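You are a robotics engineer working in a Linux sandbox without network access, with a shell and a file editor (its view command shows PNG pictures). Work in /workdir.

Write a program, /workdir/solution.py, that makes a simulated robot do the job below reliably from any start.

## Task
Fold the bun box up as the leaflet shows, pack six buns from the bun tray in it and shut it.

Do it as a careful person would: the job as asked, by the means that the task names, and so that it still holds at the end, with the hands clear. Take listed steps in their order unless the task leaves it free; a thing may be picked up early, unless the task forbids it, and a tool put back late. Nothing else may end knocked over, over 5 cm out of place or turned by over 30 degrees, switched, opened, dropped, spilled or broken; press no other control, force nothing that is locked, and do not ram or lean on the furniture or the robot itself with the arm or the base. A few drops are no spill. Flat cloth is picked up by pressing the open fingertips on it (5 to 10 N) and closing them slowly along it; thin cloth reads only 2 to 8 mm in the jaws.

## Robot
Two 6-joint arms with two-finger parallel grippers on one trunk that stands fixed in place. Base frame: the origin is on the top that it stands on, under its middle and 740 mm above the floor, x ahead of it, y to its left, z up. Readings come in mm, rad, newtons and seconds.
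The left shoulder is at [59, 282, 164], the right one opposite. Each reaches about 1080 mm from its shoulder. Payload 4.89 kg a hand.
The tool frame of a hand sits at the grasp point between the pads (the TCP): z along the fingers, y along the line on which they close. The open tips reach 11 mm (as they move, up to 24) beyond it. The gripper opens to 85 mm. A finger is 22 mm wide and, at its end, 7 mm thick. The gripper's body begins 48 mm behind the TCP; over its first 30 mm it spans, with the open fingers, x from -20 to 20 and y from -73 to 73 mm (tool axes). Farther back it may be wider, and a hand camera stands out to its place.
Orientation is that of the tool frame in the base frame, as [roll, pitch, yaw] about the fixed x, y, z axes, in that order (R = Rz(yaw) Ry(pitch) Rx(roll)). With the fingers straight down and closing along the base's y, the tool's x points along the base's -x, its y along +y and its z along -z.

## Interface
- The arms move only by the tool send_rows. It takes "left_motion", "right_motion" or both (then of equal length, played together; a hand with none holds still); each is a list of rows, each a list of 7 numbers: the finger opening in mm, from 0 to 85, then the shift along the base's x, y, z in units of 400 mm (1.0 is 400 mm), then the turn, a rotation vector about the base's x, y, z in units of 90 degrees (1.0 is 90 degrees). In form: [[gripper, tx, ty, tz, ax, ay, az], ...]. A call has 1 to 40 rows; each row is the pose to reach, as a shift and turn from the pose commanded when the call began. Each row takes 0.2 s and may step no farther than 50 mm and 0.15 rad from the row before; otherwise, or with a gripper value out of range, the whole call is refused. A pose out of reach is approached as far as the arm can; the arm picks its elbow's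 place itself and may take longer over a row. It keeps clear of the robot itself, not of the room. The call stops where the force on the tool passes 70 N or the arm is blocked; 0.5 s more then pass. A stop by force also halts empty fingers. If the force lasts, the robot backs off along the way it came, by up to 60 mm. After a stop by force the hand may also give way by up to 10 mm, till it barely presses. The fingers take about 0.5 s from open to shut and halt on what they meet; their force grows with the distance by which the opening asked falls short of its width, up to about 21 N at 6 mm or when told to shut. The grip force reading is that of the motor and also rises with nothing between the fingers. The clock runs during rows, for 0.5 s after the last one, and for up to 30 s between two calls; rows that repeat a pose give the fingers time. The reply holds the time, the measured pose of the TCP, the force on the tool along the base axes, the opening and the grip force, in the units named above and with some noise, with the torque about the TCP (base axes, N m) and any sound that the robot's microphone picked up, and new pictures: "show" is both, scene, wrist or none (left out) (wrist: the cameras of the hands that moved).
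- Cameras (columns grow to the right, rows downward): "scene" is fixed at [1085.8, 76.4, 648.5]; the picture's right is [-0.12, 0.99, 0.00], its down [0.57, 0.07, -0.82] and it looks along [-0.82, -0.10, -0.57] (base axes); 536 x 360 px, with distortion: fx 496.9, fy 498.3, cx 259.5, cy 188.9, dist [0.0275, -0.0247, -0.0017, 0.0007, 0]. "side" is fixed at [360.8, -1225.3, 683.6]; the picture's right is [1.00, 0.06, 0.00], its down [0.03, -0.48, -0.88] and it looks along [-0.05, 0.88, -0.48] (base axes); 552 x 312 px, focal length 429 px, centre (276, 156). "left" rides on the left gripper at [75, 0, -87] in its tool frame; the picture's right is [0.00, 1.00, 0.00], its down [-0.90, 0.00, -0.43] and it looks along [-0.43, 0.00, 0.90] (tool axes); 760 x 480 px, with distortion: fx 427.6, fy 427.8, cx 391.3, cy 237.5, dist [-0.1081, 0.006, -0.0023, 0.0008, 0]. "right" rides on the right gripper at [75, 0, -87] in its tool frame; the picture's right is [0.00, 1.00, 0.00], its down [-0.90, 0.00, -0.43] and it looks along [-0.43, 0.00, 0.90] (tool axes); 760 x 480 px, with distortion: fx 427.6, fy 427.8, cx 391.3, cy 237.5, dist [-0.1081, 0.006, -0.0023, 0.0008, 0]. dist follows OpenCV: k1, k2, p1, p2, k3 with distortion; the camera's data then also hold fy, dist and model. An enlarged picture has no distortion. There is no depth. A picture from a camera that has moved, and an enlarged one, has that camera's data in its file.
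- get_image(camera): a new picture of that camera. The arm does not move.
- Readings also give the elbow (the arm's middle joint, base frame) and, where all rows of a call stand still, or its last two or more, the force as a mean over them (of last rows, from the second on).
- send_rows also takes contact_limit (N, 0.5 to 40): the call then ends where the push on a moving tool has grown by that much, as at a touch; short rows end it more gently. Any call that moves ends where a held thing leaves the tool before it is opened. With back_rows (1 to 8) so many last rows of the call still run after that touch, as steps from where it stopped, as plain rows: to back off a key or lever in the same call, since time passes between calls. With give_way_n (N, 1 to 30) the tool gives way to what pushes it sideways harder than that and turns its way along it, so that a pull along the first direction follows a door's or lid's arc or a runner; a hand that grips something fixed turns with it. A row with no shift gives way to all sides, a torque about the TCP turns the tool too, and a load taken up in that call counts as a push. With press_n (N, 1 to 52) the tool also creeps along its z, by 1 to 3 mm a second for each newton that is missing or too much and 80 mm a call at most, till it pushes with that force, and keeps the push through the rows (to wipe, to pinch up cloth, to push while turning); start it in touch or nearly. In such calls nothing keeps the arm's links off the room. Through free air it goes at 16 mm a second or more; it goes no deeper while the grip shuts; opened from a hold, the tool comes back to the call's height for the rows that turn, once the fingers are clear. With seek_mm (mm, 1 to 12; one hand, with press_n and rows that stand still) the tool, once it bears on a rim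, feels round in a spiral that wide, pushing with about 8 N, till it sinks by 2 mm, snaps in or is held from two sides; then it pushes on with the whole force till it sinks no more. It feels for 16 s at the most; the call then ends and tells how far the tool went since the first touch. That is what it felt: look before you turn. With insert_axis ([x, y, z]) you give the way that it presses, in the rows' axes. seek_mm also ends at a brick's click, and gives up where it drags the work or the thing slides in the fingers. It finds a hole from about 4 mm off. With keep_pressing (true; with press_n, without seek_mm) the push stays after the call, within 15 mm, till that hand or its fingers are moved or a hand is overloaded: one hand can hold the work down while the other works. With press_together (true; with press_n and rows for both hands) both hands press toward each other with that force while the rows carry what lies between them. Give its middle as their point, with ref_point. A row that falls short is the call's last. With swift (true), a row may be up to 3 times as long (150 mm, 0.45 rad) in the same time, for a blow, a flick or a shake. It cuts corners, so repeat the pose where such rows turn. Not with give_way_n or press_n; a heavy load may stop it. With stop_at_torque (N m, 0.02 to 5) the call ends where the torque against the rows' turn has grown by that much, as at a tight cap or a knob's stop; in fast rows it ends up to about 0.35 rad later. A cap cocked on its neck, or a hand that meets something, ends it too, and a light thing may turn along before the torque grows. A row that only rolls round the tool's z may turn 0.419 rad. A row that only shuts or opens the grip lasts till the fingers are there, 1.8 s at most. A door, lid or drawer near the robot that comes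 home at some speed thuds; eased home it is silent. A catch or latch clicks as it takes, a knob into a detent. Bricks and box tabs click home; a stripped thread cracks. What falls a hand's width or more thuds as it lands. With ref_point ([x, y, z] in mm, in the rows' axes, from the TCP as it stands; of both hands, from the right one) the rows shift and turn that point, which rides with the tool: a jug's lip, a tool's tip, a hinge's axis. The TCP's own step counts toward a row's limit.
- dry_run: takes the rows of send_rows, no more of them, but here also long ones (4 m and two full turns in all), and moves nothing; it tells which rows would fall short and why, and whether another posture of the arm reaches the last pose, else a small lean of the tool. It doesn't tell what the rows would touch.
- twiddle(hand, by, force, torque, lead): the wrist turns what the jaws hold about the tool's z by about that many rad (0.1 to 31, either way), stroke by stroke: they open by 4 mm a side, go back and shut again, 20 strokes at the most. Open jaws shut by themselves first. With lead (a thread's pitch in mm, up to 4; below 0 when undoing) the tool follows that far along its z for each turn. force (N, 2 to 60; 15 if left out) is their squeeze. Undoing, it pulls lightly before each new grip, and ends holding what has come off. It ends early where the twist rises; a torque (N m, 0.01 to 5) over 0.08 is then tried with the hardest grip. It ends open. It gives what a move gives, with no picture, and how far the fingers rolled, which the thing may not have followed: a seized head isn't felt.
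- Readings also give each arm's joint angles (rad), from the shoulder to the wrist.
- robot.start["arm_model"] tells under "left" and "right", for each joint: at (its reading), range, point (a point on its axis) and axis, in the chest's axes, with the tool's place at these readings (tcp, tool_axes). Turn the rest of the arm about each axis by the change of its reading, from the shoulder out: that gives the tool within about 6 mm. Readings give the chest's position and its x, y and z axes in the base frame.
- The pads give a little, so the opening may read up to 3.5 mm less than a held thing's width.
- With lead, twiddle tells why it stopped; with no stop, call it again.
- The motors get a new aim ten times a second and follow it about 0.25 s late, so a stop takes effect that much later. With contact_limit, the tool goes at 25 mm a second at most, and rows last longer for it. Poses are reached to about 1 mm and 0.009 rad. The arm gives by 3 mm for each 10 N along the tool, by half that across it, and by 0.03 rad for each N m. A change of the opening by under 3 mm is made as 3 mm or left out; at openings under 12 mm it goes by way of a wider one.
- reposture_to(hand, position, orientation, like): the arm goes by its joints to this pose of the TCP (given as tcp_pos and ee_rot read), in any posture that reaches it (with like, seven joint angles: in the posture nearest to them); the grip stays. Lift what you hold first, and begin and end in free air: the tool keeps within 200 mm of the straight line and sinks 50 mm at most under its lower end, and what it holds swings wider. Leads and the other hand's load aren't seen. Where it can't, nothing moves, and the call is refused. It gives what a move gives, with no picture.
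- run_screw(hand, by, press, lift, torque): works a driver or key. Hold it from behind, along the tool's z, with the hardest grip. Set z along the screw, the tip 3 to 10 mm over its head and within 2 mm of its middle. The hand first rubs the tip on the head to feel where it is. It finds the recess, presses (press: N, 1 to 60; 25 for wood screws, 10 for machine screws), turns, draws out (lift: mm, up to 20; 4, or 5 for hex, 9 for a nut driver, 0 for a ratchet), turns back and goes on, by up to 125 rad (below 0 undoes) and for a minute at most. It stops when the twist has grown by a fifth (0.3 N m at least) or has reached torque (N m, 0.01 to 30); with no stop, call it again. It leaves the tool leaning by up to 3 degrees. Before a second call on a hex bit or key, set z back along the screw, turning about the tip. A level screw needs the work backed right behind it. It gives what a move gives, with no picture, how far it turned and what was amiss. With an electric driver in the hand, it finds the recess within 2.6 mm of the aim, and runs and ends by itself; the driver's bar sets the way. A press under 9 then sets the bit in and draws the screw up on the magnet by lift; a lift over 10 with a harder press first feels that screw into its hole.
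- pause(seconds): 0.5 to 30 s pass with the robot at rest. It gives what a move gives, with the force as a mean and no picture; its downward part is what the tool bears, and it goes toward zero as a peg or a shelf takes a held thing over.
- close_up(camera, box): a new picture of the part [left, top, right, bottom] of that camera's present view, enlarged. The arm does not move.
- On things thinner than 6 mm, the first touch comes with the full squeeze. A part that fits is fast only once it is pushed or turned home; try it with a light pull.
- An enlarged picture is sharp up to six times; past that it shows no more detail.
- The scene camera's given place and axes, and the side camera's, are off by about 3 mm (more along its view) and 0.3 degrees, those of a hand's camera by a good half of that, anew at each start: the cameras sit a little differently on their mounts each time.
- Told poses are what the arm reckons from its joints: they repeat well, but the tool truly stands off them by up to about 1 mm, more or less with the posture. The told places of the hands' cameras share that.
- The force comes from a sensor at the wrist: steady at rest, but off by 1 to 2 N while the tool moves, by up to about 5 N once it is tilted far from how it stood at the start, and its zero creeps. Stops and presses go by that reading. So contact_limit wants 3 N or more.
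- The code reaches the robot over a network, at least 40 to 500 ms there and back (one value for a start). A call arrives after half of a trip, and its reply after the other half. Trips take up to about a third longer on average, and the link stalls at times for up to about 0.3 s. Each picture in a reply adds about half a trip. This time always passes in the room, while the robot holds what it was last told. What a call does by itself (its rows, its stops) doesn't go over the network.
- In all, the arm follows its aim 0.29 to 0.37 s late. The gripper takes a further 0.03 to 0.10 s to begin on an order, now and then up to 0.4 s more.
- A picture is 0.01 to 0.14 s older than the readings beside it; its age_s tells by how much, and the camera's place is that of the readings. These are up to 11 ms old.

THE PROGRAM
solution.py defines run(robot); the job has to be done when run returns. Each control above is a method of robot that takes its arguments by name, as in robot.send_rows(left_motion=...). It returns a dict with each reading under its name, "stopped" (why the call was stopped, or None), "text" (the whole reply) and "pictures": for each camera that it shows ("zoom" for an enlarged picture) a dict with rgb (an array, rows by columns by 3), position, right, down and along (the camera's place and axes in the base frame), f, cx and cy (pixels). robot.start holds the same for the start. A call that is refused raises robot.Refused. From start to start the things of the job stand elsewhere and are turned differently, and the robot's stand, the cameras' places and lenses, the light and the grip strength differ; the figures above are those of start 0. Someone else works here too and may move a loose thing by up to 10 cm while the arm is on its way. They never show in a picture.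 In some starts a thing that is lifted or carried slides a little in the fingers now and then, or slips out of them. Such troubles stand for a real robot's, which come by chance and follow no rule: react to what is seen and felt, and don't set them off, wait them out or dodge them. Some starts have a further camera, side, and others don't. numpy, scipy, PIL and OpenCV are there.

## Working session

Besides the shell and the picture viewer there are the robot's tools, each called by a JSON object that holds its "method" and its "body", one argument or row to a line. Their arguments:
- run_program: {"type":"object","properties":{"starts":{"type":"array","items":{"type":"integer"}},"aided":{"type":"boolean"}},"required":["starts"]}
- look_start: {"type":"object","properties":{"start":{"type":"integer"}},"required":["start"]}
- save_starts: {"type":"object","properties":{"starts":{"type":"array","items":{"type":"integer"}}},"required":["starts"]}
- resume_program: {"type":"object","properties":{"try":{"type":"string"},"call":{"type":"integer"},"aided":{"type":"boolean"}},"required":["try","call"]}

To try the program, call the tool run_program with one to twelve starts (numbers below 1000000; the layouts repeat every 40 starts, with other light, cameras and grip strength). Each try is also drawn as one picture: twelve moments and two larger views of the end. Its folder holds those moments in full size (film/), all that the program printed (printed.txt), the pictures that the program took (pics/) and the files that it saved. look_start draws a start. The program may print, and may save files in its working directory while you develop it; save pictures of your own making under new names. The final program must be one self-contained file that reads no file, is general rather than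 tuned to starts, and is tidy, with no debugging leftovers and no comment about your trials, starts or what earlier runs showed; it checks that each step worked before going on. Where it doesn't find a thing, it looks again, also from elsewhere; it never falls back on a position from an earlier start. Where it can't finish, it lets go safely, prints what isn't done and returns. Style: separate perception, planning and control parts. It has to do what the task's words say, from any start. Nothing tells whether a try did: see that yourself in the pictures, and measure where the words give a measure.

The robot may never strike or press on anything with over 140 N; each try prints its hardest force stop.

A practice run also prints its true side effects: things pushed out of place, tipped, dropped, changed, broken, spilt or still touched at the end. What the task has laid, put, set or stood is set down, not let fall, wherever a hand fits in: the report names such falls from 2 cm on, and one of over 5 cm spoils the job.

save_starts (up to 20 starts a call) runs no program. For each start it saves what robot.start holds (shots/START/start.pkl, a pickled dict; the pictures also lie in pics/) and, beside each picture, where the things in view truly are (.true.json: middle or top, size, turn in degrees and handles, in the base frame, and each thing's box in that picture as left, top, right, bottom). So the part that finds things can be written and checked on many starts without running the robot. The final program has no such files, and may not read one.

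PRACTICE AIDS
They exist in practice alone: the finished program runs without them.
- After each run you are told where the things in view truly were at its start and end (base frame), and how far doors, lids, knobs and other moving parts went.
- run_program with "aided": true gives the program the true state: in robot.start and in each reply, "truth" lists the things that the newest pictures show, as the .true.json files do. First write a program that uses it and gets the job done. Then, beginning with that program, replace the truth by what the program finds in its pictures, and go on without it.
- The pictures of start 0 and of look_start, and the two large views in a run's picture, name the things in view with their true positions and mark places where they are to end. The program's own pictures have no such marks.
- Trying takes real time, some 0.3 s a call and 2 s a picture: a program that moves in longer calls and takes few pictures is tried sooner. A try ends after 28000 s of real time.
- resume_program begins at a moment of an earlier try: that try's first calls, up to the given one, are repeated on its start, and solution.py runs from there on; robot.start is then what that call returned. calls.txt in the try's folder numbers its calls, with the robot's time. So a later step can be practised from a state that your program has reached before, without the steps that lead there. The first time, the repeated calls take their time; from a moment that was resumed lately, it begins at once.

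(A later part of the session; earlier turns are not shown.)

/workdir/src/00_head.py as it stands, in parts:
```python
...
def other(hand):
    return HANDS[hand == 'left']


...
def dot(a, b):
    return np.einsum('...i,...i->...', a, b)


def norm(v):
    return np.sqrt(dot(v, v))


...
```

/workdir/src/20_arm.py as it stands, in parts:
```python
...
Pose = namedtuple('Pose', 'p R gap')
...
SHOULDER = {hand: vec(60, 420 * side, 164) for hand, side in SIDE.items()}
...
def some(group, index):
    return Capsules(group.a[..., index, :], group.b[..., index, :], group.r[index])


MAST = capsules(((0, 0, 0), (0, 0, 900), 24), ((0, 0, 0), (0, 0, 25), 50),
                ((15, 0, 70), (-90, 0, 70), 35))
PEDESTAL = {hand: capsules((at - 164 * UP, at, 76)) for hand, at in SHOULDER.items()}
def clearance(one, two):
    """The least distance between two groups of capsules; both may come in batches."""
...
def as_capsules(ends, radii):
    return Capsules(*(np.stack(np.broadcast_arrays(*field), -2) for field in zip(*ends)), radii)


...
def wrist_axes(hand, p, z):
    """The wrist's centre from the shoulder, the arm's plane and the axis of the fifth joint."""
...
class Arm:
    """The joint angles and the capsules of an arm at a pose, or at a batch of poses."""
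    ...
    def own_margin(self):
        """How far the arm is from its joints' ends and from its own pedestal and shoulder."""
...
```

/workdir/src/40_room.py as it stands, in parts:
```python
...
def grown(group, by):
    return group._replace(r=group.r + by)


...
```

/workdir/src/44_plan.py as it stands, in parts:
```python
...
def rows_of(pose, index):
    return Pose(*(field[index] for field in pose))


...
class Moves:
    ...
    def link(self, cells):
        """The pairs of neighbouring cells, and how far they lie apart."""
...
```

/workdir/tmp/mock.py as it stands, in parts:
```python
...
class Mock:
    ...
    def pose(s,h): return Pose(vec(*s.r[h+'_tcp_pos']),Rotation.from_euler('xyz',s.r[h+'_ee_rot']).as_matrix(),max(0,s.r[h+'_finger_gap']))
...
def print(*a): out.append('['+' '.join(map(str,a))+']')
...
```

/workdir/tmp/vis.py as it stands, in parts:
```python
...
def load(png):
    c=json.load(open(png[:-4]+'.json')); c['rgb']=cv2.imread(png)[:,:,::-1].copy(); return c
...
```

{"method": "run_program", "body": {
  "starts": [6,2,8,29]
}}

```text
start 6: the program ran to its end; ended at 323 s after 641 calls; force stops 0; side effects: none; picture: runs/046_start6/film.png
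truly, at the start (base frame, mm): bun box middle [335.0, -95.0, 2.0], turned 91.0 degrees; bun middle [320.0, 281.0, 18.0], turned -164.0 degrees; bun box inside top [334.0, -95.0, 3.0], turned 91.0 degrees; bun middle [261.0, 168.0, 18.0], turned 129.0 degrees; bun middle [148.0, 226.0, 18.0], turned -72.0 degrees; bun middle [234.0, 254.0, 18.0], turned 62.0 degrees; bun middle [347.0, 195.0, 18.0], turned -97.0 degrees; bun middle [176.0, 140.0, 18.0], turned -5.0 degrees; bun box right front ear middle [433.0, 32.0, 2.0], turned to -0.0 degrees (shut 90.0, open 0.0); bun box wall top middle [464.0, -92.0, 2.0], turned to -0.0 degrees (shut 90.0, open 0.0); bun box inner wall middle [492.0, -92.0, 2.0], turned to -0.0 degrees (shut 90.0, open 0.0); bun box front wall middle [435.0, -93.0, 2.0], turned to -0.0 degrees (shut 90.0, open 0.0); bun box right side middle [333.0, 29.0, 2.0], turned to 0.0 degrees (shut 90.0, open 0.0); bun box left front ear middle [438.0, -217.0, 2.0], turned to -0.0 degrees (shut 90.0, open 0.0); bun box right back ear middle [233.0, 27.0, 2.0], turned to 0.0 degrees (shut 90.0, open 0.0); bun box back wall middle [236.0, -97.0, 2.0], turned to -0.0 degrees (shut 90.0, open 0.0)
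truly, at the end (base frame, mm): bun box middle [335.0, -95.0, 2.0], turned 91.0 degrees; bun middle [320.0, 281.0, 18.0], turned -164.0 degrees; bun box inside top [334.0, -95.0, 3.0], turned 91.0 degrees; bun middle [261.0, 168.0, 18.0], turned 129.0 degrees; bun middle [148.0, 226.0, 18.0], turned -72.0 degrees; bun middle [234.0, 254.0, 18.0], turned 62.0 degrees; bun middle [347.0, 195.0, 18.0], turned -97.0 degrees; bun middle [176.0, 140.0, 18.0], turned -5.0 degrees; bun box right lid wing middle [136.0, 14.0, 2.0], turned to 0.0 degrees (shut 90.0, open 0.0); bun box lid middle [141.0, -100.0, 2.0], turned to -0.0 degrees (shut 90.0, open 0.0); bun box right back ear middle [233.0, 27.0, 2.0], turned to 0.0 degrees (shut 90.0, open 0.0); bun box lid flap middle [51.0, -102.0, 2.0], turned to 0.0 degrees (shut 90.0, open 0.0); bun box back wall middle [236.0, -97.0, 2.0], turned to -0.0 degrees (shut 90.0, open 0.0); bun box right side middle [333.0, 29.0, 2.0], turned to 0.0 degrees (shut 90.0, open 0.0); bun box left lid wing middle [141.0, -213.0, 2.0], turned to 0.0 degrees (shut 90.0, open 0.0); bun tray middle [248.0, 211.0, 6.0], turned -72.0 degrees
truly, parts that move: bun box right front ear turns from 90 (shut) to 0 (open) degrees: -0 at the start, -0 to -0 on the way, -0 at the end; bun box wall top turns from 90 (shut) to 0 (open) degrees: -0 at the start, -0 to -0 on the way, -0 at the end; bun box inner wall turns from 90 (shut) to 0 (open) degrees: -0 at the start, -0 to -0 on the way, -0 at the end; bun box front wall turns from 90 (shut) to 0 (open) degrees: -0 at the start, -0 to -0 on the way, -0 at the end; bun box right side turns from 90 (shut) to 0 (open) degrees: 0 at the start, 0 to 0 on the way, 0 at the end; bun box left front ear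 turns from 90 (shut) to 0 (open) degrees: -0 at the start, -0 to -0 on the way, -0 at the end; bun box right back ear turns from 90 (shut) to 0 (open) degrees: 0 at the start, 0 to 0 on the way, 0 at the end; bun box back wall turns from 90 (shut) to 0 (open) degrees: -0 at the start, -0 to -0 on the way, -0 at the end
the left hand out of reach
no way for the arms
no way for the arms
no way for the arms
no way for the arms
575

start 2: the program ran to its end; ended at 392 s after 474 calls; force stops 0; side effects: none; picture: runs/046_start2/film.png
truly, at the start (base frame, mm): bun box middle [398.0, -159.0, 2.0], turned 87.0 degrees; bun middle [301.0, 208.0, 18.0], turned 84.0 degrees; bun box inside top [396.0, -159.0, 3.0], turned 87.0 degrees; bun middle [221.0, 249.0, 18.0], turned -50.0 degrees; bun middle [423.0, 247.0, 18.0], turned 151.0 degrees; bun middle [343.0, 288.0, 18.0], turned 17.0 degrees; bun middle [381.0, 167.0, 18.0], turned -142.0 degrees; bun middle [263.0, 329.0, 18.0], turned -117.0 degrees; bun box right front ear middle [504.0, -39.0, 2.0], turned to -0.0 degrees (shut 90.0, open 0.0); bun box inner wall middle [555.0, -166.0, 2.0], turned to -0.0 degrees (shut 90.0, open 0.0); bun box wall top middle [526.0, -165.0, 2.0], turned to -0.0 degrees (shut 90.0, open 0.0); bun box front wall middle [498.0, -164.0, 2.0], turned to -0.0 degrees (shut 90.0, open 0.0); bun box right side middle [404.0, -34.0, 2.0], turned to 0.0 degrees (shut 90.0, open 0.0); bun box right back ear middle [305.0, -30.0, 2.0], turned to 0.0 degrees (shut 90.0, open 0.0); bun box left front ear middle [492.0, -288.0, 2.0], turned to -0.0 degrees (shut 90.0, open 0.0); bun box back wall middle [298.0, -154.0, 2.0], turned to -0.0 degrees (shut 90.0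, open 0.0)
truly, at the end (base frame, mm): bun box middle [398.0, -159.0, 2.0], turned 87.0 degrees; bun middle [301.0, 208.0, 18.0], turned 84.0 degrees; bun box inside top [396.0, -159.0, 3.0], turned 87.0 degrees; bun middle [221.0, 249.0, 18.0], turned -50.0 degrees; bun middle [423.0, 247.0, 18.0], turned 151.0 degrees; bun middle [343.0, 288.0, 18.0], turned 17.0 degrees; bun middle [381.0, 167.0, 18.0], turned -142.0 degrees; bun middle [263.0, 329.0, 18.0], turned -117.0 degrees; bun tray middle [322.0, 248.0, 6.0], turned -117.0 degrees; bun box right side middle [404.0, -34.0, 2.0], turned to 0.0 degrees (shut 90.0, open 0.0); bun box right front ear middle [504.0, -39.0, 2.0], turned to -0.0 degrees (shut 90.0, open 0.0); bun box right back ear middle [305.0, -30.0, 2.0], turned to 0.0 degrees (shut 90.0, open 0.0); bun box right lid wing middle [206.0, -36.0, 2.0], turned to 0.0 degrees (shut 90.0, open 0.0); bun box front wall middle [498.0, -164.0, 2.0], turned to -0.0 degrees (shut 90.0, open 0.0); bun box wall top middle [526.0, -165.0, 2.0], turned to -0.0 degrees (shut 90.0, open 0.0); bun box inner wall middle [555.0, -166.0, 2.0], turned to -0.0 degrees (shut 90.0, open 0.0)
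truly, parts that move: bun box right front ear turns from 90 (shut) to 0 (open) degrees: -0 at the start, -0 to -0 on the way, -0 at the end; bun box inner wall turns from 90 (shut) to 0 (open) degrees: -0 at the start, -0 to -0 on the way, -0 at the end; bun box wall top turns from 90 (shut) to 0 (open) degrees: -0 at the start, -0 to -0 on the way, -0 at the end; bun box front wall turns from 90 (shut) to 0 (open) degrees: -0 at the start, -0 to -0 on the way, -0 at the end; bun box right side turns from 90 (shut) to 0 (open) degrees: 0 at the start, 0 to 0 on the way, 0 at the end; bun box right back ear turns from 90 (shut) to 0 (open) degrees: 0 at the start, 0 to 0 on the way, 0 at the end; bun box left front ear turns from 90 (shut) to 0 (open) degrees: -0 at the start, -0 to -0 on the way, -0 at the end; bun box back wall turns from 90 (shut) to 0 (open) degrees: -0 at the start, -0 to -0 on the way, -0 at the end
425

start 8: the program ran to its end; ended at 367 s after 556 calls; force stops 0; side effects: none; picture: runs/046_start8/film.png
truly, at the start (base frame, mm): bun box middle [376.0, -179.0, 2.0], turned 110.0 degrees; bun middle [258.0, 122.0, 18.0], turned -146.0 degrees; bun box inside top [375.0, -179.0, 3.0], turned 110.0 degrees; bun middle [347.0, 106.0, 18.0], turned 80.0 degrees; bun middle [186.0, 227.0, 18.0], turned 55.0 degrees; bun middle [363.0, 195.0, 18.0], turned 147.0 degrees; bun middle [170.0, 139.0, 18.0], turned -12.0 degrees; bun middle [274.0, 211.0, 18.0], turned -79.0 degrees; bun box inner wall middle [523.0, -124.0, 2.0], turned to -0.0 degrees (shut 90.0, open 0.0); bun box wall top middle [497.0, -134.0, 2.0], turned to -0.0 degrees (shut 90.0, open 0.0); bun box front wall middle [470.0, -144.0, 2.0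], turned to -0.0 degrees (shut 90.0, open 0.0); bun box right front ear middle [426.0, -27.0, 2.0], turned to -0.0 degrees (shut 90.0, open 0.0); bun box left front ear middle [513.0, -261.0, 2.0], turned to -0.0 degrees (shut 90.0, open 0.0); bun box right side middle [333.0, -62.0, 2.0], turned to 0.0 degrees (shut 90.0, open 0.0); bun box left side middle [420.0, -296.0, 2.0], turned to 0.0 degrees (shut 90.0, open 0.0)
truly, at the end (base frame, mm): bun box middle [376.0, -179.0, 2.0], turned 110.0 degrees; bun middle [258.0, 122.0, 18.0], turned -146.0 degrees; bun box inside top [375.0, -179.0, 3.0], turned 110.0 degrees; bun middle [347.0, 106.0, 18.0], turned 80.0 degrees; bun middle [186.0, 227.0, 18.0], turned 55.0 degrees; bun middle [363.0, 195.0, 18.0], turned 147.0 degrees; bun middle [211.0, 168.0, 18.0], turned -16.0 degrees; bun middle [274.0, 211.0, 18.0], turned -79.0 degrees; bun box right back ear middle [240.0, -97.0, 2.0], turned to 0.0 degrees (shut 90.0, open 0.0); bun box right side middle [333.0, -62.0, 2.0], turned to 0.0 degrees (shut 90.0, open 0.0); bun box right lid wing middle [152.0, -141.0, 2.0], turned to 0.0 degrees (shut 90.0, open 0.0); bun tray middle [266.0, 167.0, 6.0], turned 80.0 degrees; bun box right front ear middle [426.0, -27.0, 2.0], turned to -0.0 degrees (shut 90.0, open 0.0); bun box back wall middle [283.0, -214.0, 2.0], turned to -0.0 degrees (shut 90.0, open 0.0); bun box lid middle [194.0, -247.0, 2.0], turned to -0.0 degrees (shut 90.0, open 0.0); bun box front wall middle [470.0, -144.0, 2.0], turned to -0.0 degrees (shut 90.0, open 0.0)
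truly, parts that move: bun box inner wall turns from 90 (shut) to 0 (open) degrees: -0 at the start, -0 to -0 on the way, -0 at the end; bun box wall top turns from 90 (shut) to 0 (open) degrees: -0 at the start, -0 to -0 on the way, -0 at the end; bun box front wall turns from 90 (shut) to 0 (open) degrees: -0 at the start, -0 to -0 on the way, -0 at the end; bun box right front ear turns from 90 (shut) to 0 (open) degrees: -0 at the start, -0 to -0 on the way, -0 at the end; bun box left front ear turns from 90 (shut) to 0 (open) degrees: -0 at the start, -0 to -0 on the way, -0 at the end; bun box right side turns from 90 (shut) to 0 (open) degrees: 0 at the start, 0 to 0 on the way, 0 at the end; bun box left side turns from 90 (shut) to 0 (open) degrees: 0 at the start, 0 to 0 on the way, 0 at the end; bun box right back ear turns from 90 (shut) to 0 (open) degrees: 0 at the start, 0 to 0 on the way, 0 at the end
no way for the arms
no way for the arms
no way for the arms
500

start 29: the program ran to its end; ended at 359 s after 537 calls; force stops 0; side effects: none; picture: runs/046_start29/film.png
truly, at the start (base frame, mm): bun box middle [272.0, -176.0, 2.0], turned 124.0 degrees; bun middle [230.0, 147.0, 18.0], turned 165.0 degrees; bun box inside top [271.0, -177.0, 3.0], turned 124.0 degrees; bun middle [319.0, 162.0, 18.0], turned 98.0 degrees; bun middle [214.0, 236.0, 18.0], turned 31.0 degrees; bun middle [199.0, 324.0, 18.0], turned -103.0 degrees; bun middle [303.0, 251.0, 18.0], turned -36.0 degrees; bun middle [288.0, 340.0, 18.0], turned -170.0 degrees; bun box inner wall middle [403.0, -89.0, 2.0], turned to -0.0 degrees (shut 90.0, open 0.0); bun box wall top middle [379.0, -104.0, 2.0], turned to -0.0 degrees (shut 90.0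, open 0.0); bun box front wall middle [355.0, -120.0, 2.0], turned to -0.0 degrees (shut 90.0, open 0.0); bun box right front ear middle [286.0, -17.0, 2.0], turned to -0.0 degrees (shut 90.0, open 0.0); bun box left front ear middle [425.0, -224.0, 2.0], turned to -0.0 degrees (shut 90.0, open 0.0); bun box right side middle [203.0, -72.0, 2.0], turned to 0.0 degrees (shut 90.0, open 0.0); bun box left side middle [342.0, -279.0, 2.0], turned to 0.0 degrees (shut 90.0, open 0.0); bun tray middle [259.0, 243.0, 6.0], turned -170.0 degrees
truly, at the end (base frame, mm): bun box middle [272.0, -176.0, 2.0], turned 124.0 degrees; bun middle [230.0, 147.0, 18.0], turned 165.0 degrees; bun box inside top [271.0, -177.0, 3.0], turned 124.0 degrees; bun middle [292.0, 148.0, 18.0], turned 99.0 degrees; bun middle [214.0, 236.0, 18.0], turned 31.0 degrees; bun middle [199.0, 324.0, 18.0], turned -103.0 degrees; bun middle [303.0, 251.0, 18.0], turned -36.0 degrees; bun middle [288.0, 340.0, 18.0], turned -170.0 degrees; bun box right front ear middle [286.0, -17.0, 2.0], turned to -0.0 degrees (shut 90.0, open 0.0); bun tray middle [259.0, 243.0, 6.0], turned -170.0 degrees; bun box right side middle [203.0, -72.0, 2.0], turned to 0.0 degrees (shut 90.0, open 0.0); bun box inner wall middle [403.0, -89.0, 2.0], turned to -0.0 degrees (shut 90.0, open 0.0); bun box wall top middle [379.0, -104.0, 2.0], turned to -0.0 degrees (shut 90.0, open 0.0); bun box front wall middle [355.0, -120.0, 2.0], turned to -0.0 degrees (shut 90.0, open 0.0); bun box right back ear middle [121.0, -127.0, 2.0], turned to 0.0 degrees (shut 90.0, open 0.0); bun box left front ear middle [425.0, -224.0, 2.0], turned to -0.0 degrees (shut 90.0, open 0.0)
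truly, parts that move: bun box inner wall turns from 90 (shut) to 0 (open) degrees: -0 at the start, -0 to -0 on the way, -0 at the end; bun box wall top turns from 90 (shut) to 0 (open) degrees: -0 at the start, -0 to -0 on the way, -0 at the end; bun box front wall turns from 90 (shut) to 0 (open) degrees: -0 at the start, -0 to -0 on the way, -0 at the end; bun box right front ear turns from 90 (shut) to 0 (open) degrees: -0 at the start, -0 to -0 on the way, -0 at the end; bun box left front ear turns from 90 (shut) to 0 (open) degrees: -0 at the start, -0 to -0 on the way, -0 at the end; bun box right side turns from 90 (shut) to 0 (open) degrees: 0 at the start, 0 to 0 on the way, 0 at the end; bun box left side turns from 90 (shut) to 0 (open) degrees: 0 at the start, 0 to 0 on the way, 0 at the end; bun box right back ear turns from 90 (shut) to 0 (open) degrees: 0 at the start, 0 to 0 on the way, 0 at the end
474
```

```bash
cd /workdir/tmp && cat > c2.py <<'E'
from P import *
import collections
N='sh ua el fa w1 w2 body palm cam k1 k2 f1 f2'.split()
D=[d for f in glob.glob('/workdir/runs/046_*/cal.pkl') for d in pickle.load(open(f,'rb'))]
def pair(A,B): return np.array([[float(clearance(some(A,[i]),some(B,[j]))) for j in range(len(B.r))] for i in range(len(A.r))])
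why=collections.Counter();S=[]
for d in D:
    ms=re.findall(r'\(row (\d+): (.*?); short by ([\d.]+)',d['text']);k=min([int(m[0]) for m in ms],default=99)
    w=[m for m in ms if int(m[0])==k];why[(k<=15,k==99,w and w[0][1] or d['text'][:30])]+=1
    if k>15: S.append((d,k,w and w[0][1] or '',w and float(w[0][2])))
if __name__=='__main__':
  for k,v in why.items(): print(k,v)
  print(D[5]['text'][:500])
  r=collections.defaultdict(list)
  for d,k,w,sh in S:
    if 'other' not in w: continue
    h=other(d['s']);P=Pose(*d['P']);A=Arm(h,rows_of(P,k-15)).body;B=Arm(d['s'],Pose(*d['static'])).body
    G=pair(A,B);i,j=np.unravel_index(G.argmin(),G.shape);r[N[i][:4].rstrip('12') if i>8 else N[i],N[j].rstrip('12') if j>8 else N[j]].append(G.min())
  for k,v in sorted(r.items(),key=lambda x:-len(x[1])): print(k,len(v),np.percentile(v,[0,25,50,75,100]))
E
python3 c2.py
```

```text
(False, False, 'the arm would meet the other arm') 1214
(False, True, 'every row is in reach') 410
(True, False, 'joint 6 at its end (1 is at the shoulder)') 227
(False, False, "the arm would meet the robot's body") 103
(True, False, "the arm can't take that pose from this posture") 2
(True, False, 'the arm would meet the other arm') 16
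(False, False, "the arm can't take that pose from this posture") 1
(True, False, "the arm would meet the robot's body") 1
left hand would fall short: row 29, 30, 31, 32, 33, 34, 35, 36, 37, 38 (row 29: the arm would meet the other arm; short by 5.0 mm and 0.0 rad; no clear posture reaches the last pose from here; it does with the tool turned by [-0.07, -0.227, -0.105] rad about the base axes)
('w2', 'body') 326 [-9.9 -5.3 -2.8  0.1 32.4]
('body', 'body') 183 [-14.5  -2.3   2.2   6.5  25.3]
('k', 'body') 115 [-41.  -11.1  -3.3  -0.1  27.3]
('cam', 'body') 92 [-39.8  -9.6  -7.   -5.3   5.9]
('body', 'w2') 89 [-9.3 -5.5 -2.6  2.3 22.4]
('body', 'cam') 52 [-42.2 -17.5 -11.2  -7.    2.3]
('w2', 'w2') 51 [-10.5  -5.9  -4.4  -1.   10.3]
('k', 'w2') 35 [-21.5  -6.7  -2.7  -0.1  11.6]
('cam', 'w2') 34 [-12.6  -6.8  -5.2  -4.2   2. ]
('cam', 'w1') 28 [-2.2  3.4  6.3 10.9 13.7]
('body', 'k') 26 [-40.7 -20.7 -13.1  -8.6  15.1]
('w2', 'w1') 16 [ 6.3  8.1 10.1 12.5 15.3]
('k', 'w1') 15 [-13.3   4.4   9.6  13.3  18.1]
('cam', 'k') 12 [-27.1 -14.   -8.9  -6.3  15.8]
('w2', 'cam') 10 [-11.9  -7.7  -6.1  -2.2  -1. ]
('k', 'cam') 10 [-27.2 -17.3 -10.7  -8.1  -2.7]
('k', 'k') 10 [-21.  -14.8 -11.4  -9.6  -7.5]
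('body', 'palm') 8 [-17.8  -9.   -5.7   9.   19.7]
('k', 'palm') 8 [-14.7 -12.3  -9.5  -7.8  -4. ]
('palm', 'body') 7 [-3.2 10.  22.4 25.8 33.3]
('f', 'body') 7 [-12.1  -5.5  -0.3   7.6  14.7]
('body', 'ua') 6 [-3.3 -1.5  5.2  8.9 13.5]
('f', 'cam') 6 [-29.7 -16.6 -14.7 -14.3  -8.6]
('cam', 'fa') 6 [-9.9 -5.8  2.7 12.2 19.3]
('cam', 'palm') 6 [-23.1 -19.7 -13.8  -8.3  -6.4]
('body', 'w1') 5 [ 7.   9.1 10.6 11.6 12.6]
('cam', 'sh') 5 [ 3.4  5.6  6.7  8.8 11.5]
('el', 'body') 5 [20.6 22.7 25.5 36.8 48.3]
('cam', 'cam') 4 [-21.8 -17.5 -13.9  -8.6   0.4]
('ua', 'w2') 4 [13.8 14.  17.4 21.2 22.2]
('cam', 'f') 4 [-19.1 -18.9 -16.9 -13.8 -10.5]
('k', 'fa') 3 [-0.9  9.9 20.7 22.7 24.7]
('palm', 'k') 3 [-13.8 -11.5  -9.3  -8.4  -7.6]
('k', 'sh') 3 [-7.9 -4.3 -0.8  2.1  4.9]
('f', 'k') 2 [-14.3 -14.1 -13.9 -13.7 -13.5]
('f', 'w1') 2 [ 9.6 13.3 16.9 20.6 24.3]
('ua', 'body') 2 [35.8 38.2 40.6 43.  45.4]
('palm', 'cam') 2 [-13.4 -11.2  -9.   -6.9  -4.7]
('w2', 'palm') 2 [13.4 13.6 13.7 13.9 14.1]
('palm', 'w2') 2 [14.2 15.9 17.5 19.1 20.7]
('fa', 'body') 1 [21.4 21.4 21.4 21.4 21.4]
('w2', 'fa') 1 [-4.3 -4.3 -4.3 -4.3 -4.3]
('cam', 'ua') 1 [23.6 23.6 23.6 23.6 23.6]
('k', 'f') 1 [-14.3 -14.3 -14.3 -14.3 -14.3]
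('f', 'palm') 1 [-21.6 -21.6 -21.6 -21.6 -21.6]
('f', 'sh') 1 [6.2 6.2 6.2 6.2 6.2]
('body', 'el') 1 [45.3 45.3 45.3 45.3 45.3]
('el', 'w2') 1 [13. 13. 13. 13. 13.]
```

```bash
cd /workdir/tmp && cat > c3.py <<'E'
from c2 import *
from scipy.optimize import least_squares
def chain(hand,pose):
    z=pose.R[...,2];wrist,sw,ahead,inward,fifth=wrist_axes(hand,pose.p,z);b=Arm(hand,pose).body
    return np.array([SHOULDER[hand],b.a[3],b.b[3],b.b[5],pose.p,inward,fifth,z,pose.R[:,0],pose.R[:,1]*(pose.gap/85)])
B=[];F=[]
for d,k,w,sh in S:
    h=other(d['s']);P=Pose(*d['P']);st=chain(d['s'],Pose(*d['static']))
    at=lambda i:chain(h,Pose(P.p[0]+(P.p[1]-P.p[0])*i,P.R[0],P.gap[0]))
    if 'other' in w: B.append((at(k-15-sh/4),st))
    elif k==99: F+=[(at(23),st),(at(17),st)]
B,F=np.array(B),np.array(F)
names='sh ua el fa w1 w2 w3 hand cam fin'.split()
x0=dict(sh=[38,150,66],ua=[138,138,55],el=[20,145,60],fa=[7,7,42],w1=[0,110,48],w2=[122,0,41],w3=[255,135,40],hand=[135,60,40],cam=[70,95,20],fin=[50,0,11])
def caps(C,x):
    base,elbow,first,centre,p,n,f,z,xx,y=np.moveaxis(C,1,0);v=x.reshape(-1,3)
    e=[(base+v[0,0]*n,base+v[0,1]*n),(base+v[1,0]*n,elbow+v[1,1]*n),(elbow+v[2,0]*n,elbow+v[2,1]*n),(elbow+v[3,0]*n,first+v[3,1]*n),(first+v[4,0]*n,first+v[4,1]*n),(centre-v[5,0]*f,centre+v[5,1]*f),(p-v[6,0]*z,p-v[6,1]*z),(p-v[7,0]*z,p-v[7,1]*z),(p+v[8,0]*xx-v[8,1]*z,)*2,(p-v[9,0]*z,p-v[9,1]*z)]
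    return as_capsules(e,v[:,2])
def dist(D,x):
    one,two=caps(D[:,0],x),caps(D[:,1],x)
    a,u,b,v=one.a[:,:,None],(one.b-one.a)[:,:,None],two.a[:,None],(two.b-two.a)[:,None];w=a-b
    uu,vv,uv,uw,vw=dot(u,u)+1e-6,dot(v,v)+1e-6,dot(u,v),dot(u,w),dot(v,w)
    s=np.clip((uv*vw-vv*uw)/(1.000001*uu*vv-uv*uv),0,1);t=np.clip((uv*s+vw)/vv,0,1);s=np.clip((uv*t-uw)/uu,0,1)
    return norm(w+s[...,None]*u-t[...,None]*v)-one.r[:,None]-two.r
X0=np.array(list(x0.values()),float).ravel()
def res(x): return np.r_[dist(B,x).min((1,2)),np.minimum(dist(F,x).min((1,2)),0),(x-X0)/15]
if __name__=='__main__':
  x=X0
  for sc in(6,2): x=least_squares(res,x,loss='soft_l1',f_scale=sc,max_nfev=25,diff_step=None).x
  print({n:v for n,v in zip(names,x.reshape(-1,3))})
  G=dist(B,x);r=collections.defaultdict(list)
  for g in G: i,j=np.unravel_index(g.argmin(),g.shape);r[tuple(sorted((names[i],names[j])))].append(g.min())
  for k,v in sorted(r.items(),key=lambda x:-len(x[1])): print(k,len(v),np.percentile(v,[0,10,50,90,100]))
  print(np.percentile(dist(F,x).min((1,2)),[0,1,5,10,50]));np.save('x.npy',x)
E
python3 c3.py
```

```text
{'sh': array([ 38. , 157. ,  85.8]), 'ua': array([133.6, 174. ,  52.3]), 'el': array([ 12.5, 181.1,  80.9]), 'fa': array([ 11.2, -25.2,  43.3]), 'w1': array([ 1.5, 84.2, 67.8]), 'w2': array([126.5,   5.1,  39.2]), 'w3': array([272.4, 189.6,  40.5]), 'hand': array([93.6, 93.6, 43.3]), 'cam': array([94.2, 97.7,  4.3]), 'fin': array([ 50. , -22.5,   3.3])}
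('w2', 'w3') 416 [-9.4 -3.9 -0.5  4.1 14.6]
('w3', 'w3') 166 [-6.1 -3.  -0.6  7.3 12.7]
('hand', 'w3') 123 [-9.3 -5.   9.7 20.  27. ]
('hand', 'w2') 116 [-5.3  3.7 12.7 24.6 28. ]
('cam', 'w3') 105 [-9.5 -2.8  4.  10.7 14.4]
('w2', 'w2') 77 [-8.7 -3.8 -1.7  0.8  3.1]
('cam', 'w2') 43 [-3.   2.6  7.5 11.8 15.5]
('cam', 'w1') 25 [-8.7 -4.8  1.5  8.2 16.3]
('hand', 'w1') 19 [-6.3  0.6  8.6 18.4 26.5]
('hand', 'hand') 18 [-16.5 -16.3  -5.8  -0.9   3.8]
('w1', 'w3') 18 [-10.   -6.9  -4.1   0.7   1.6]
('w1', 'w2') 15 [-8.1 -6.7 -5.   0.6  1.2]
('cam', 'fa') 12 [-11.7  -5.5  -0.5   9.2  12.5]
('el', 'w3') 9 [-16.  -13.4  -0.2  10.5  11.6]
('cam', 'hand') 7 [-15.  -11.2  -6.5  -3.   -1.4]
('cam', 'sh') 6 [-7.2 -6.8 -2.3 12.1 22.4]
('fa', 'hand') 5 [-0.2  0.   0.4 13.7 13.7]
('ua', 'w3') 5 [-12.8 -12.2  -8.7   8.6   8.7]
('hand', 'sh') 5 [-6.5 -5.3 -0.4  6.6  6.7]
('fin', 'hand') 4 [ 3.3  4.2  7.  14.4 17.3]
('fin', 'w3') 4 [16.5 16.6 18.8 23.7 25.1]
('ua', 'w2') 3 [-2.  -1.2  1.9 11.5 13.9]
('cam', 'fin') 3 [ 2.7  3.   4.2  9.8 11.2]
('fin', 'w1') 2 [6.2 6.2 6.5 6.7 6.8]
('fa', 'w2') 2 [-13.7 -13.1 -11.   -8.8  -8.3]
('sh', 'w3') 1 [7.6 7.6 7.6 7.6 7.6]
('el', 'w1') 1 [2.7 2.7 2.7 2.7 2.7]
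('el', 'el') 1 [-1.9 -1.9 -1.9 -1.9 -1.9]
('w1', 'w1') 1 [-4.4 -4.4 -4.4 -4.4 -4.4]
('fin', 'sh') 1 [-8.4 -8.4 -8.4 -8.4 -8.4]
('el', 'w2') 1 [0.2 0.2 0.2 0.2 0.2]
[-35.7 -24.8 -13.2  -6.9  12.3]
```

```bash
cd /workdir/tmp && cat > c4.py <<'E'
from c3 import *
import c3
M=np.zeros((10,10));M[7:,7:]=999
def dm(D,x): return dist(D,x)+M
def res(x): return np.r_[dm(B,x).min((1,2)),np.minimum(dm(F,x).min((1,2)),0),(x-X0)/20]
for init in (dict(hand=[110,80,55],cam=[60,95,35],fin=[50,20,25]),dict(hand=[100,100,62],cam=[80,95,25],fin=[40,0,20],w3=[242,150,40])):
  X0=np.array(list({**x0,**init}.values()),float).ravel();x=X0
  for sc in(6,2): x=least_squares(res,x,loss='soft_l1',f_scale=sc,max_nfev=25).x
  print({n:v for n,v in zip(names,x.reshape(-1,3))})
  G=dm(B,x);r=collections.defaultdict(list)
  for g in G: i,j=np.unravel_index(g.argmin(),g.shape);r[tuple(sorted((names[i],names[j])))].append(g.min())
  for k,v in sorted(r.items(),key=lambda x:-len(x[1]))[:16]: print(k,len(v),np.percentile(v,[0,10,50,90,100]))
  print(np.percentile(G.min((1,2)),[0,1,10,50,90,99,100]),np.percentile(dm(F,x).min((1,2)),[0,1,5,10,50]))
E
python3 c4.py
```

```text
{'sh': array([ 38. , 138.2,  80.8]), 'ua': array([131.5, 119.7,  83.3]), 'el': array([-17.4, 198.3,  69.3]), 'fa': array([ -4.4, -31.3,  28.6]), 'w1': array([ 6.4, 94.5, 65.5]), 'w2': array([127.3,   2.2,  39.7]), 'w3': array([272.4, 208.3,  39.9]), 'hand': array([103.7,  66. ,  54.3]), 'cam': array([84.4, 99.4, 17.1]), 'fin': array([50. , 16.7, 28.1])}
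('w2', 'w3') 358 [-10.1  -3.3  -0.2   4.4  11.5]
('hand', 'w3') 220 [-16.6 -11.7  -0.2   6.6  11.5]
('hand', 'w2') 156 [-15.8  -7.7   1.7   7.1  10.1]
('w3', 'w3') 138 [-4.8 -1.8  0.4  3.1 10.8]
('cam', 'w3') 109 [-9.2 -3.   0.4  3.3  6.6]
('w2', 'w2') 62 [-9.  -2.8 -0.7  0.9  2.2]
('cam', 'w2') 41 [-5.5 -2.7  0.6  3.1  5.8]
('cam', 'w1') 28 [-9.7 -5.4 -0.7  2.4  6.8]
('hand', 'w1') 23 [-15.9 -11.4   1.9  10.5  14.1]
('w1', 'w2') 18 [-4.8 -4.  -0.6  3.4  4.9]
('ua', 'w3') 12 [-31.4 -25.9  -7.    8.   13. ]
('cam', 'fa') 10 [-3.9 -2.5  1.1  7.9 14.6]
('w1', 'w3') 9 [-8.7 -3.6  0.4  3.2  5.3]
('el', 'w3') 5 [-17.1 -10.8  -0.8   7.3  12.4]
('fa', 'hand') 4 [-3.3 -2.9  1.1  8.5 10.3]
('ua', 'w2') 4 [-3.2 -2.5  0.2  7.1  9.5]
[-31.4 -15.4  -5.5   0.2   5.3  10.5  14.6] [-15.  -10.   -2.1   2.1  27.2]
{'sh': array([ 38., 138.,  81.]), 'ua': array([168.5, 152.6,  55.8]), 'el': array([ 17.9, 161.6,  94.5]), 'fa': array([-14. , -36.6,  24. ]), 'w1': array([ 7.9, 92.9, 66.3]), 'w2': array([123.7,   2.2,  42.2]), 'w3': array([242. , 208.8,  40.6]), 'hand': array([105.7,  62.1,  53.4]), 'cam': array([83.5, 98.5, 17.1]), 'fin': array([40. , -0.1, 20.3])}
('w2', 'w2') 267 [-10.5  -6.2  -0.4  10.3  18.1]
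('w2', 'w3') 256 [-9.8 -4.2  0.5  8.5 21.3]
('hand', 'w2') 255 [-17.7  -8.3   0.9   7.5  29.2]
('hand', 'w3') 145 [-16.9 -12.   -0.3   6.5  14.1]
('cam', 'w2') 79 [-7.4 -3.4 -0.7  5.5 22.1]
('cam', 'w3') 72 [-8.5 -2.6  1.1  4.5 17.1]
('cam', 'w1') 28 [-9.5 -5.1 -0.5  3.1  7.1]
('w1', 'w2') 26 [-8.5 -6.3 -0.8 10.8 21.1]
('hand', 'w1') 25 [-16.6 -10.3   3.3  11.9  14.4]
('el', 'w2') 10 [-16.2  -4.1   0.   18.   26.9]
('cam', 'fa') 10 [-2.9 -2.   0.7  7.5 14.2]
('ua', 'w2') 9 [-10.7  -8.    0.1  10.1  13.1]
('w1', 'w3') 6 [-3.6 -2.4 -0.3  1.5  2.1]
('fa', 'hand') 5 [-3.2 -2.7  0.8  7.5 10.2]
('w3', 'w3') 5 [-0.5  0.   2.3  4.7  4.7]
('hand', 'sh') 3 [-3.1 -2.6 -0.3  7.6  9.6]
[-17.7 -14.6  -6.5   0.3   8.6  18.1  29.2] [-15.2 -10.5  -3.3   2.2  26.2]
```

```bash
cd /workdir/tmp && cat > c5.py <<'E'
from c2 import *
from scipy.optimize import least_squares
def G_of(h,P,st,s):
    one,two=Arm(h,P).body,Arm(s,st).body
    a,u,b,v=one.a[:,None],(one.b-one.a)[:,None],two.a[None],(two.b-two.a)[None];w=a-b
    uu,vv,uv,uw,vw=dot(u,u)+1e-6,dot(v,v)+1e-6,dot(u,v),dot(u,w),dot(v,w)
    s=np.clip((uv*vw-vv*uw)/(1.000001*uu*vv-uv*uv),0,1);t=np.clip((uv*s+vw)/vv,0,1);s=np.clip((uv*t-uw)/uu,0,1)
    return norm(w+s[...,None]*u-t[...,None]*v)-one.r[:,None]-two.r
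B=[];F=[];body=[]
for d,k,w,sh in S:
    h=other(d['s']);P=Pose(*d['P']);at=lambda i:Pose(P.p[0]+(P.p[1]-P.p[0])*i,P.R[0],P.gap[0])
    if 'other' in w: B.append(G_of(h,at(k-15-sh/4),Pose(*d['static']),d['s']))
    elif k==99: F+=[G_of(h,at(i),Pose(*d['static']),d['s']) for i in(23,18,13)]
    elif 'body' in w:
        A=Arm(h,at(k-15-sh/4));body.append((float(A.own_margin())-6,float(clearance(some(A.body,slice(2,None)),grown(MAST,10))),float(clearance(some(A.body,slice(2,None)),grown(PEDESTAL[d['s']],20))),float(G_of(h,at(k-15-sh/4),Pose(*d['static']),d['s']).min())))
B,F=np.array(B),np.array(F)
def EX(x):
    e=np.r_[x[:7],np.zeros(6)];p=np.r_[np.zeros(7),x[7],x[8],x[9],x[9],x[10],x[10]];link=np.arange(13)<7
    return e[:,None]+e+link[:,None]*p+p[:,None]*link
H=np.zeros((13,13));H[7:,7:]=999
def res(x): 
    b=(B-EX(x)+H).min((1,2));return np.r_[np.where(b>0,b*2,b),np.minimum((F-EX(x)+H).min((1,2)),0)*.5,x/10]
x=least_squares(res,np.r_[20,20,20,10,10,0,0,20,0,0,0.],loss='soft_l1',f_scale=4).x;print(x)
for x in (x,np.r_[18,24,36,8,12,0,0,24,-4,0,0]):
  G=B-EX(x)+H;r=collections.defaultdict(list)
  for g in G: i,j=np.unravel_index(g.argmin(),g.shape);r[tuple(sorted((N[i].rstrip('12') if i>8 else N[i],N[j].rstrip('12') if j>8 else N[j])))].append(g.min())
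  for k,v in sorted(r.items(),key=lambda x:-len(x[1])):
    if max(v)>7 or len(v)>50: print(k,len(v),np.percentile(v,[0,10,50,90,100]))
  print(np.percentile(G.min((1,2)),[0,1,10,50,90,97,99,100]))
body=np.array(body);m=body.min(1);print(np.percentile(m,[0,10,50,90,100]));print(body[np.argsort(-m)[:12]])
E
python3 c5.py
```

```text
[ 20.9  18.   41.9  12.4  16.8  -0.1   3.6  14.1  -5.9 -23.8  -8.8]
('body', 'w2') 362 [-8.3 -6.  -2.3  2.6 21.5]
('body', 'body') 250 [-17.7  -7.4  -1.2   7.6  16.7]
('body', 'palm') 222 [-39.9 -20.1  -2.4   7.9  18.1]
('body', 'cam') 154 [-35.  -10.7  -0.8   3.3  12.2]
('body', 'w1') 75 [-10.4  -8.6  -4.9   4.4  13. ]
('cam', 'w1') 34 [-8.2 -4.7  0.9  6.3 12. ]
('palm', 'w1') 27 [-12.  -10.   -2.9   7.9  18.5]
('palm', 'w2') 15 [-8.1 -3.2  5.4  6.6 12.8]
('cam', 'w2') 10 [ 0.5  2.1  4.2  6.4 11.3]
('body', 'el') 9 [-20.5 -15.7  -0.7  12.   26.2]
('cam', 'fa') 5 [-13.  -13.    0.8  11.1  17.7]
('ua', 'w2') 2 [0.2 1.  4.2 7.4 8.2]
('f', 'w1') 1 [19. 19. 19. 19. 19.]
('cam', 'ua') 1 [14.5 14.5 14.5 14.5 14.5]
[-39.9 -27.5  -9.5  -1.8   5.8  11.5  16.   26.2]
('body', 'w2') 387 [-6.2 -2.4  1.5  8.1 17.8]
('body', 'palm') 274 [-46.2 -25.1  -6.9   6.   16.8]
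('body', 'cam') 126 [-33.3 -12.1   0.6   4.8  14. ]
('body', 'body') 107 [-10.5   1.4   7.   10.8  22.6]
('palm', 'w2') 76 [-19.1 -13.   -3.3   9.5  19. ]
('w2', 'w2') 58 [-5.2 -3.2 -0.4  4.  13.4]
('cam', 'w2') 42 [-3.7 -1.3  2.7  5.2  9.4]
('cam', 'w1') 27 [-5.2 -2.   1.9  7.9 11.7]
('palm', 'w1') 19 [-17.  -14.8  -7.    5.2  13.5]
('body', 'w1') 10 [ 0.9  2.4  4.4 12.  17.1]
('body', 'el') 8 [-11.   -6.8   4.   14.8  18. ]
('body', 'ua') 6 [-24.4 -22.9 -13.4  10.6  27.1]
('palm', 'sh') 6 [-15.4 -15.3 -10.7   1.7   8.9]
('cam', 'fa') 5 [-10.5 -10.5   3.3  13.6  20.2]
('f', 'w1') 1 [15. 15. 15. 15. 15.]
[-46.2 -31.4 -13.6   0.3   8.4  12.7  15.5  27.1]
[-82.6 -26.7 -13.1  -2.3   1.7]
[[  1.7 164.2 488.1 134.6]
 [  1.1  77.3 410.5 200.7]
 [ -0.5 104.7 553.   40. ]
 [ 66.8  -0.7 294.  109.1]
 [ -0.9 211.9 610.  462.5]
 [ -1.3 317.7 698.  534.9]
 [ -1.9  89.9 420.9 271.6]
 [ -2.   16.7 461.2  89.9]
 [ -2.  201.9 578.3 292.2]
 [ -2.  185.7 516.5 313.2]
 [ -2.3  95.  470.1 330.1]
 [ -2.4 299.8 593.2 329.8]]
```

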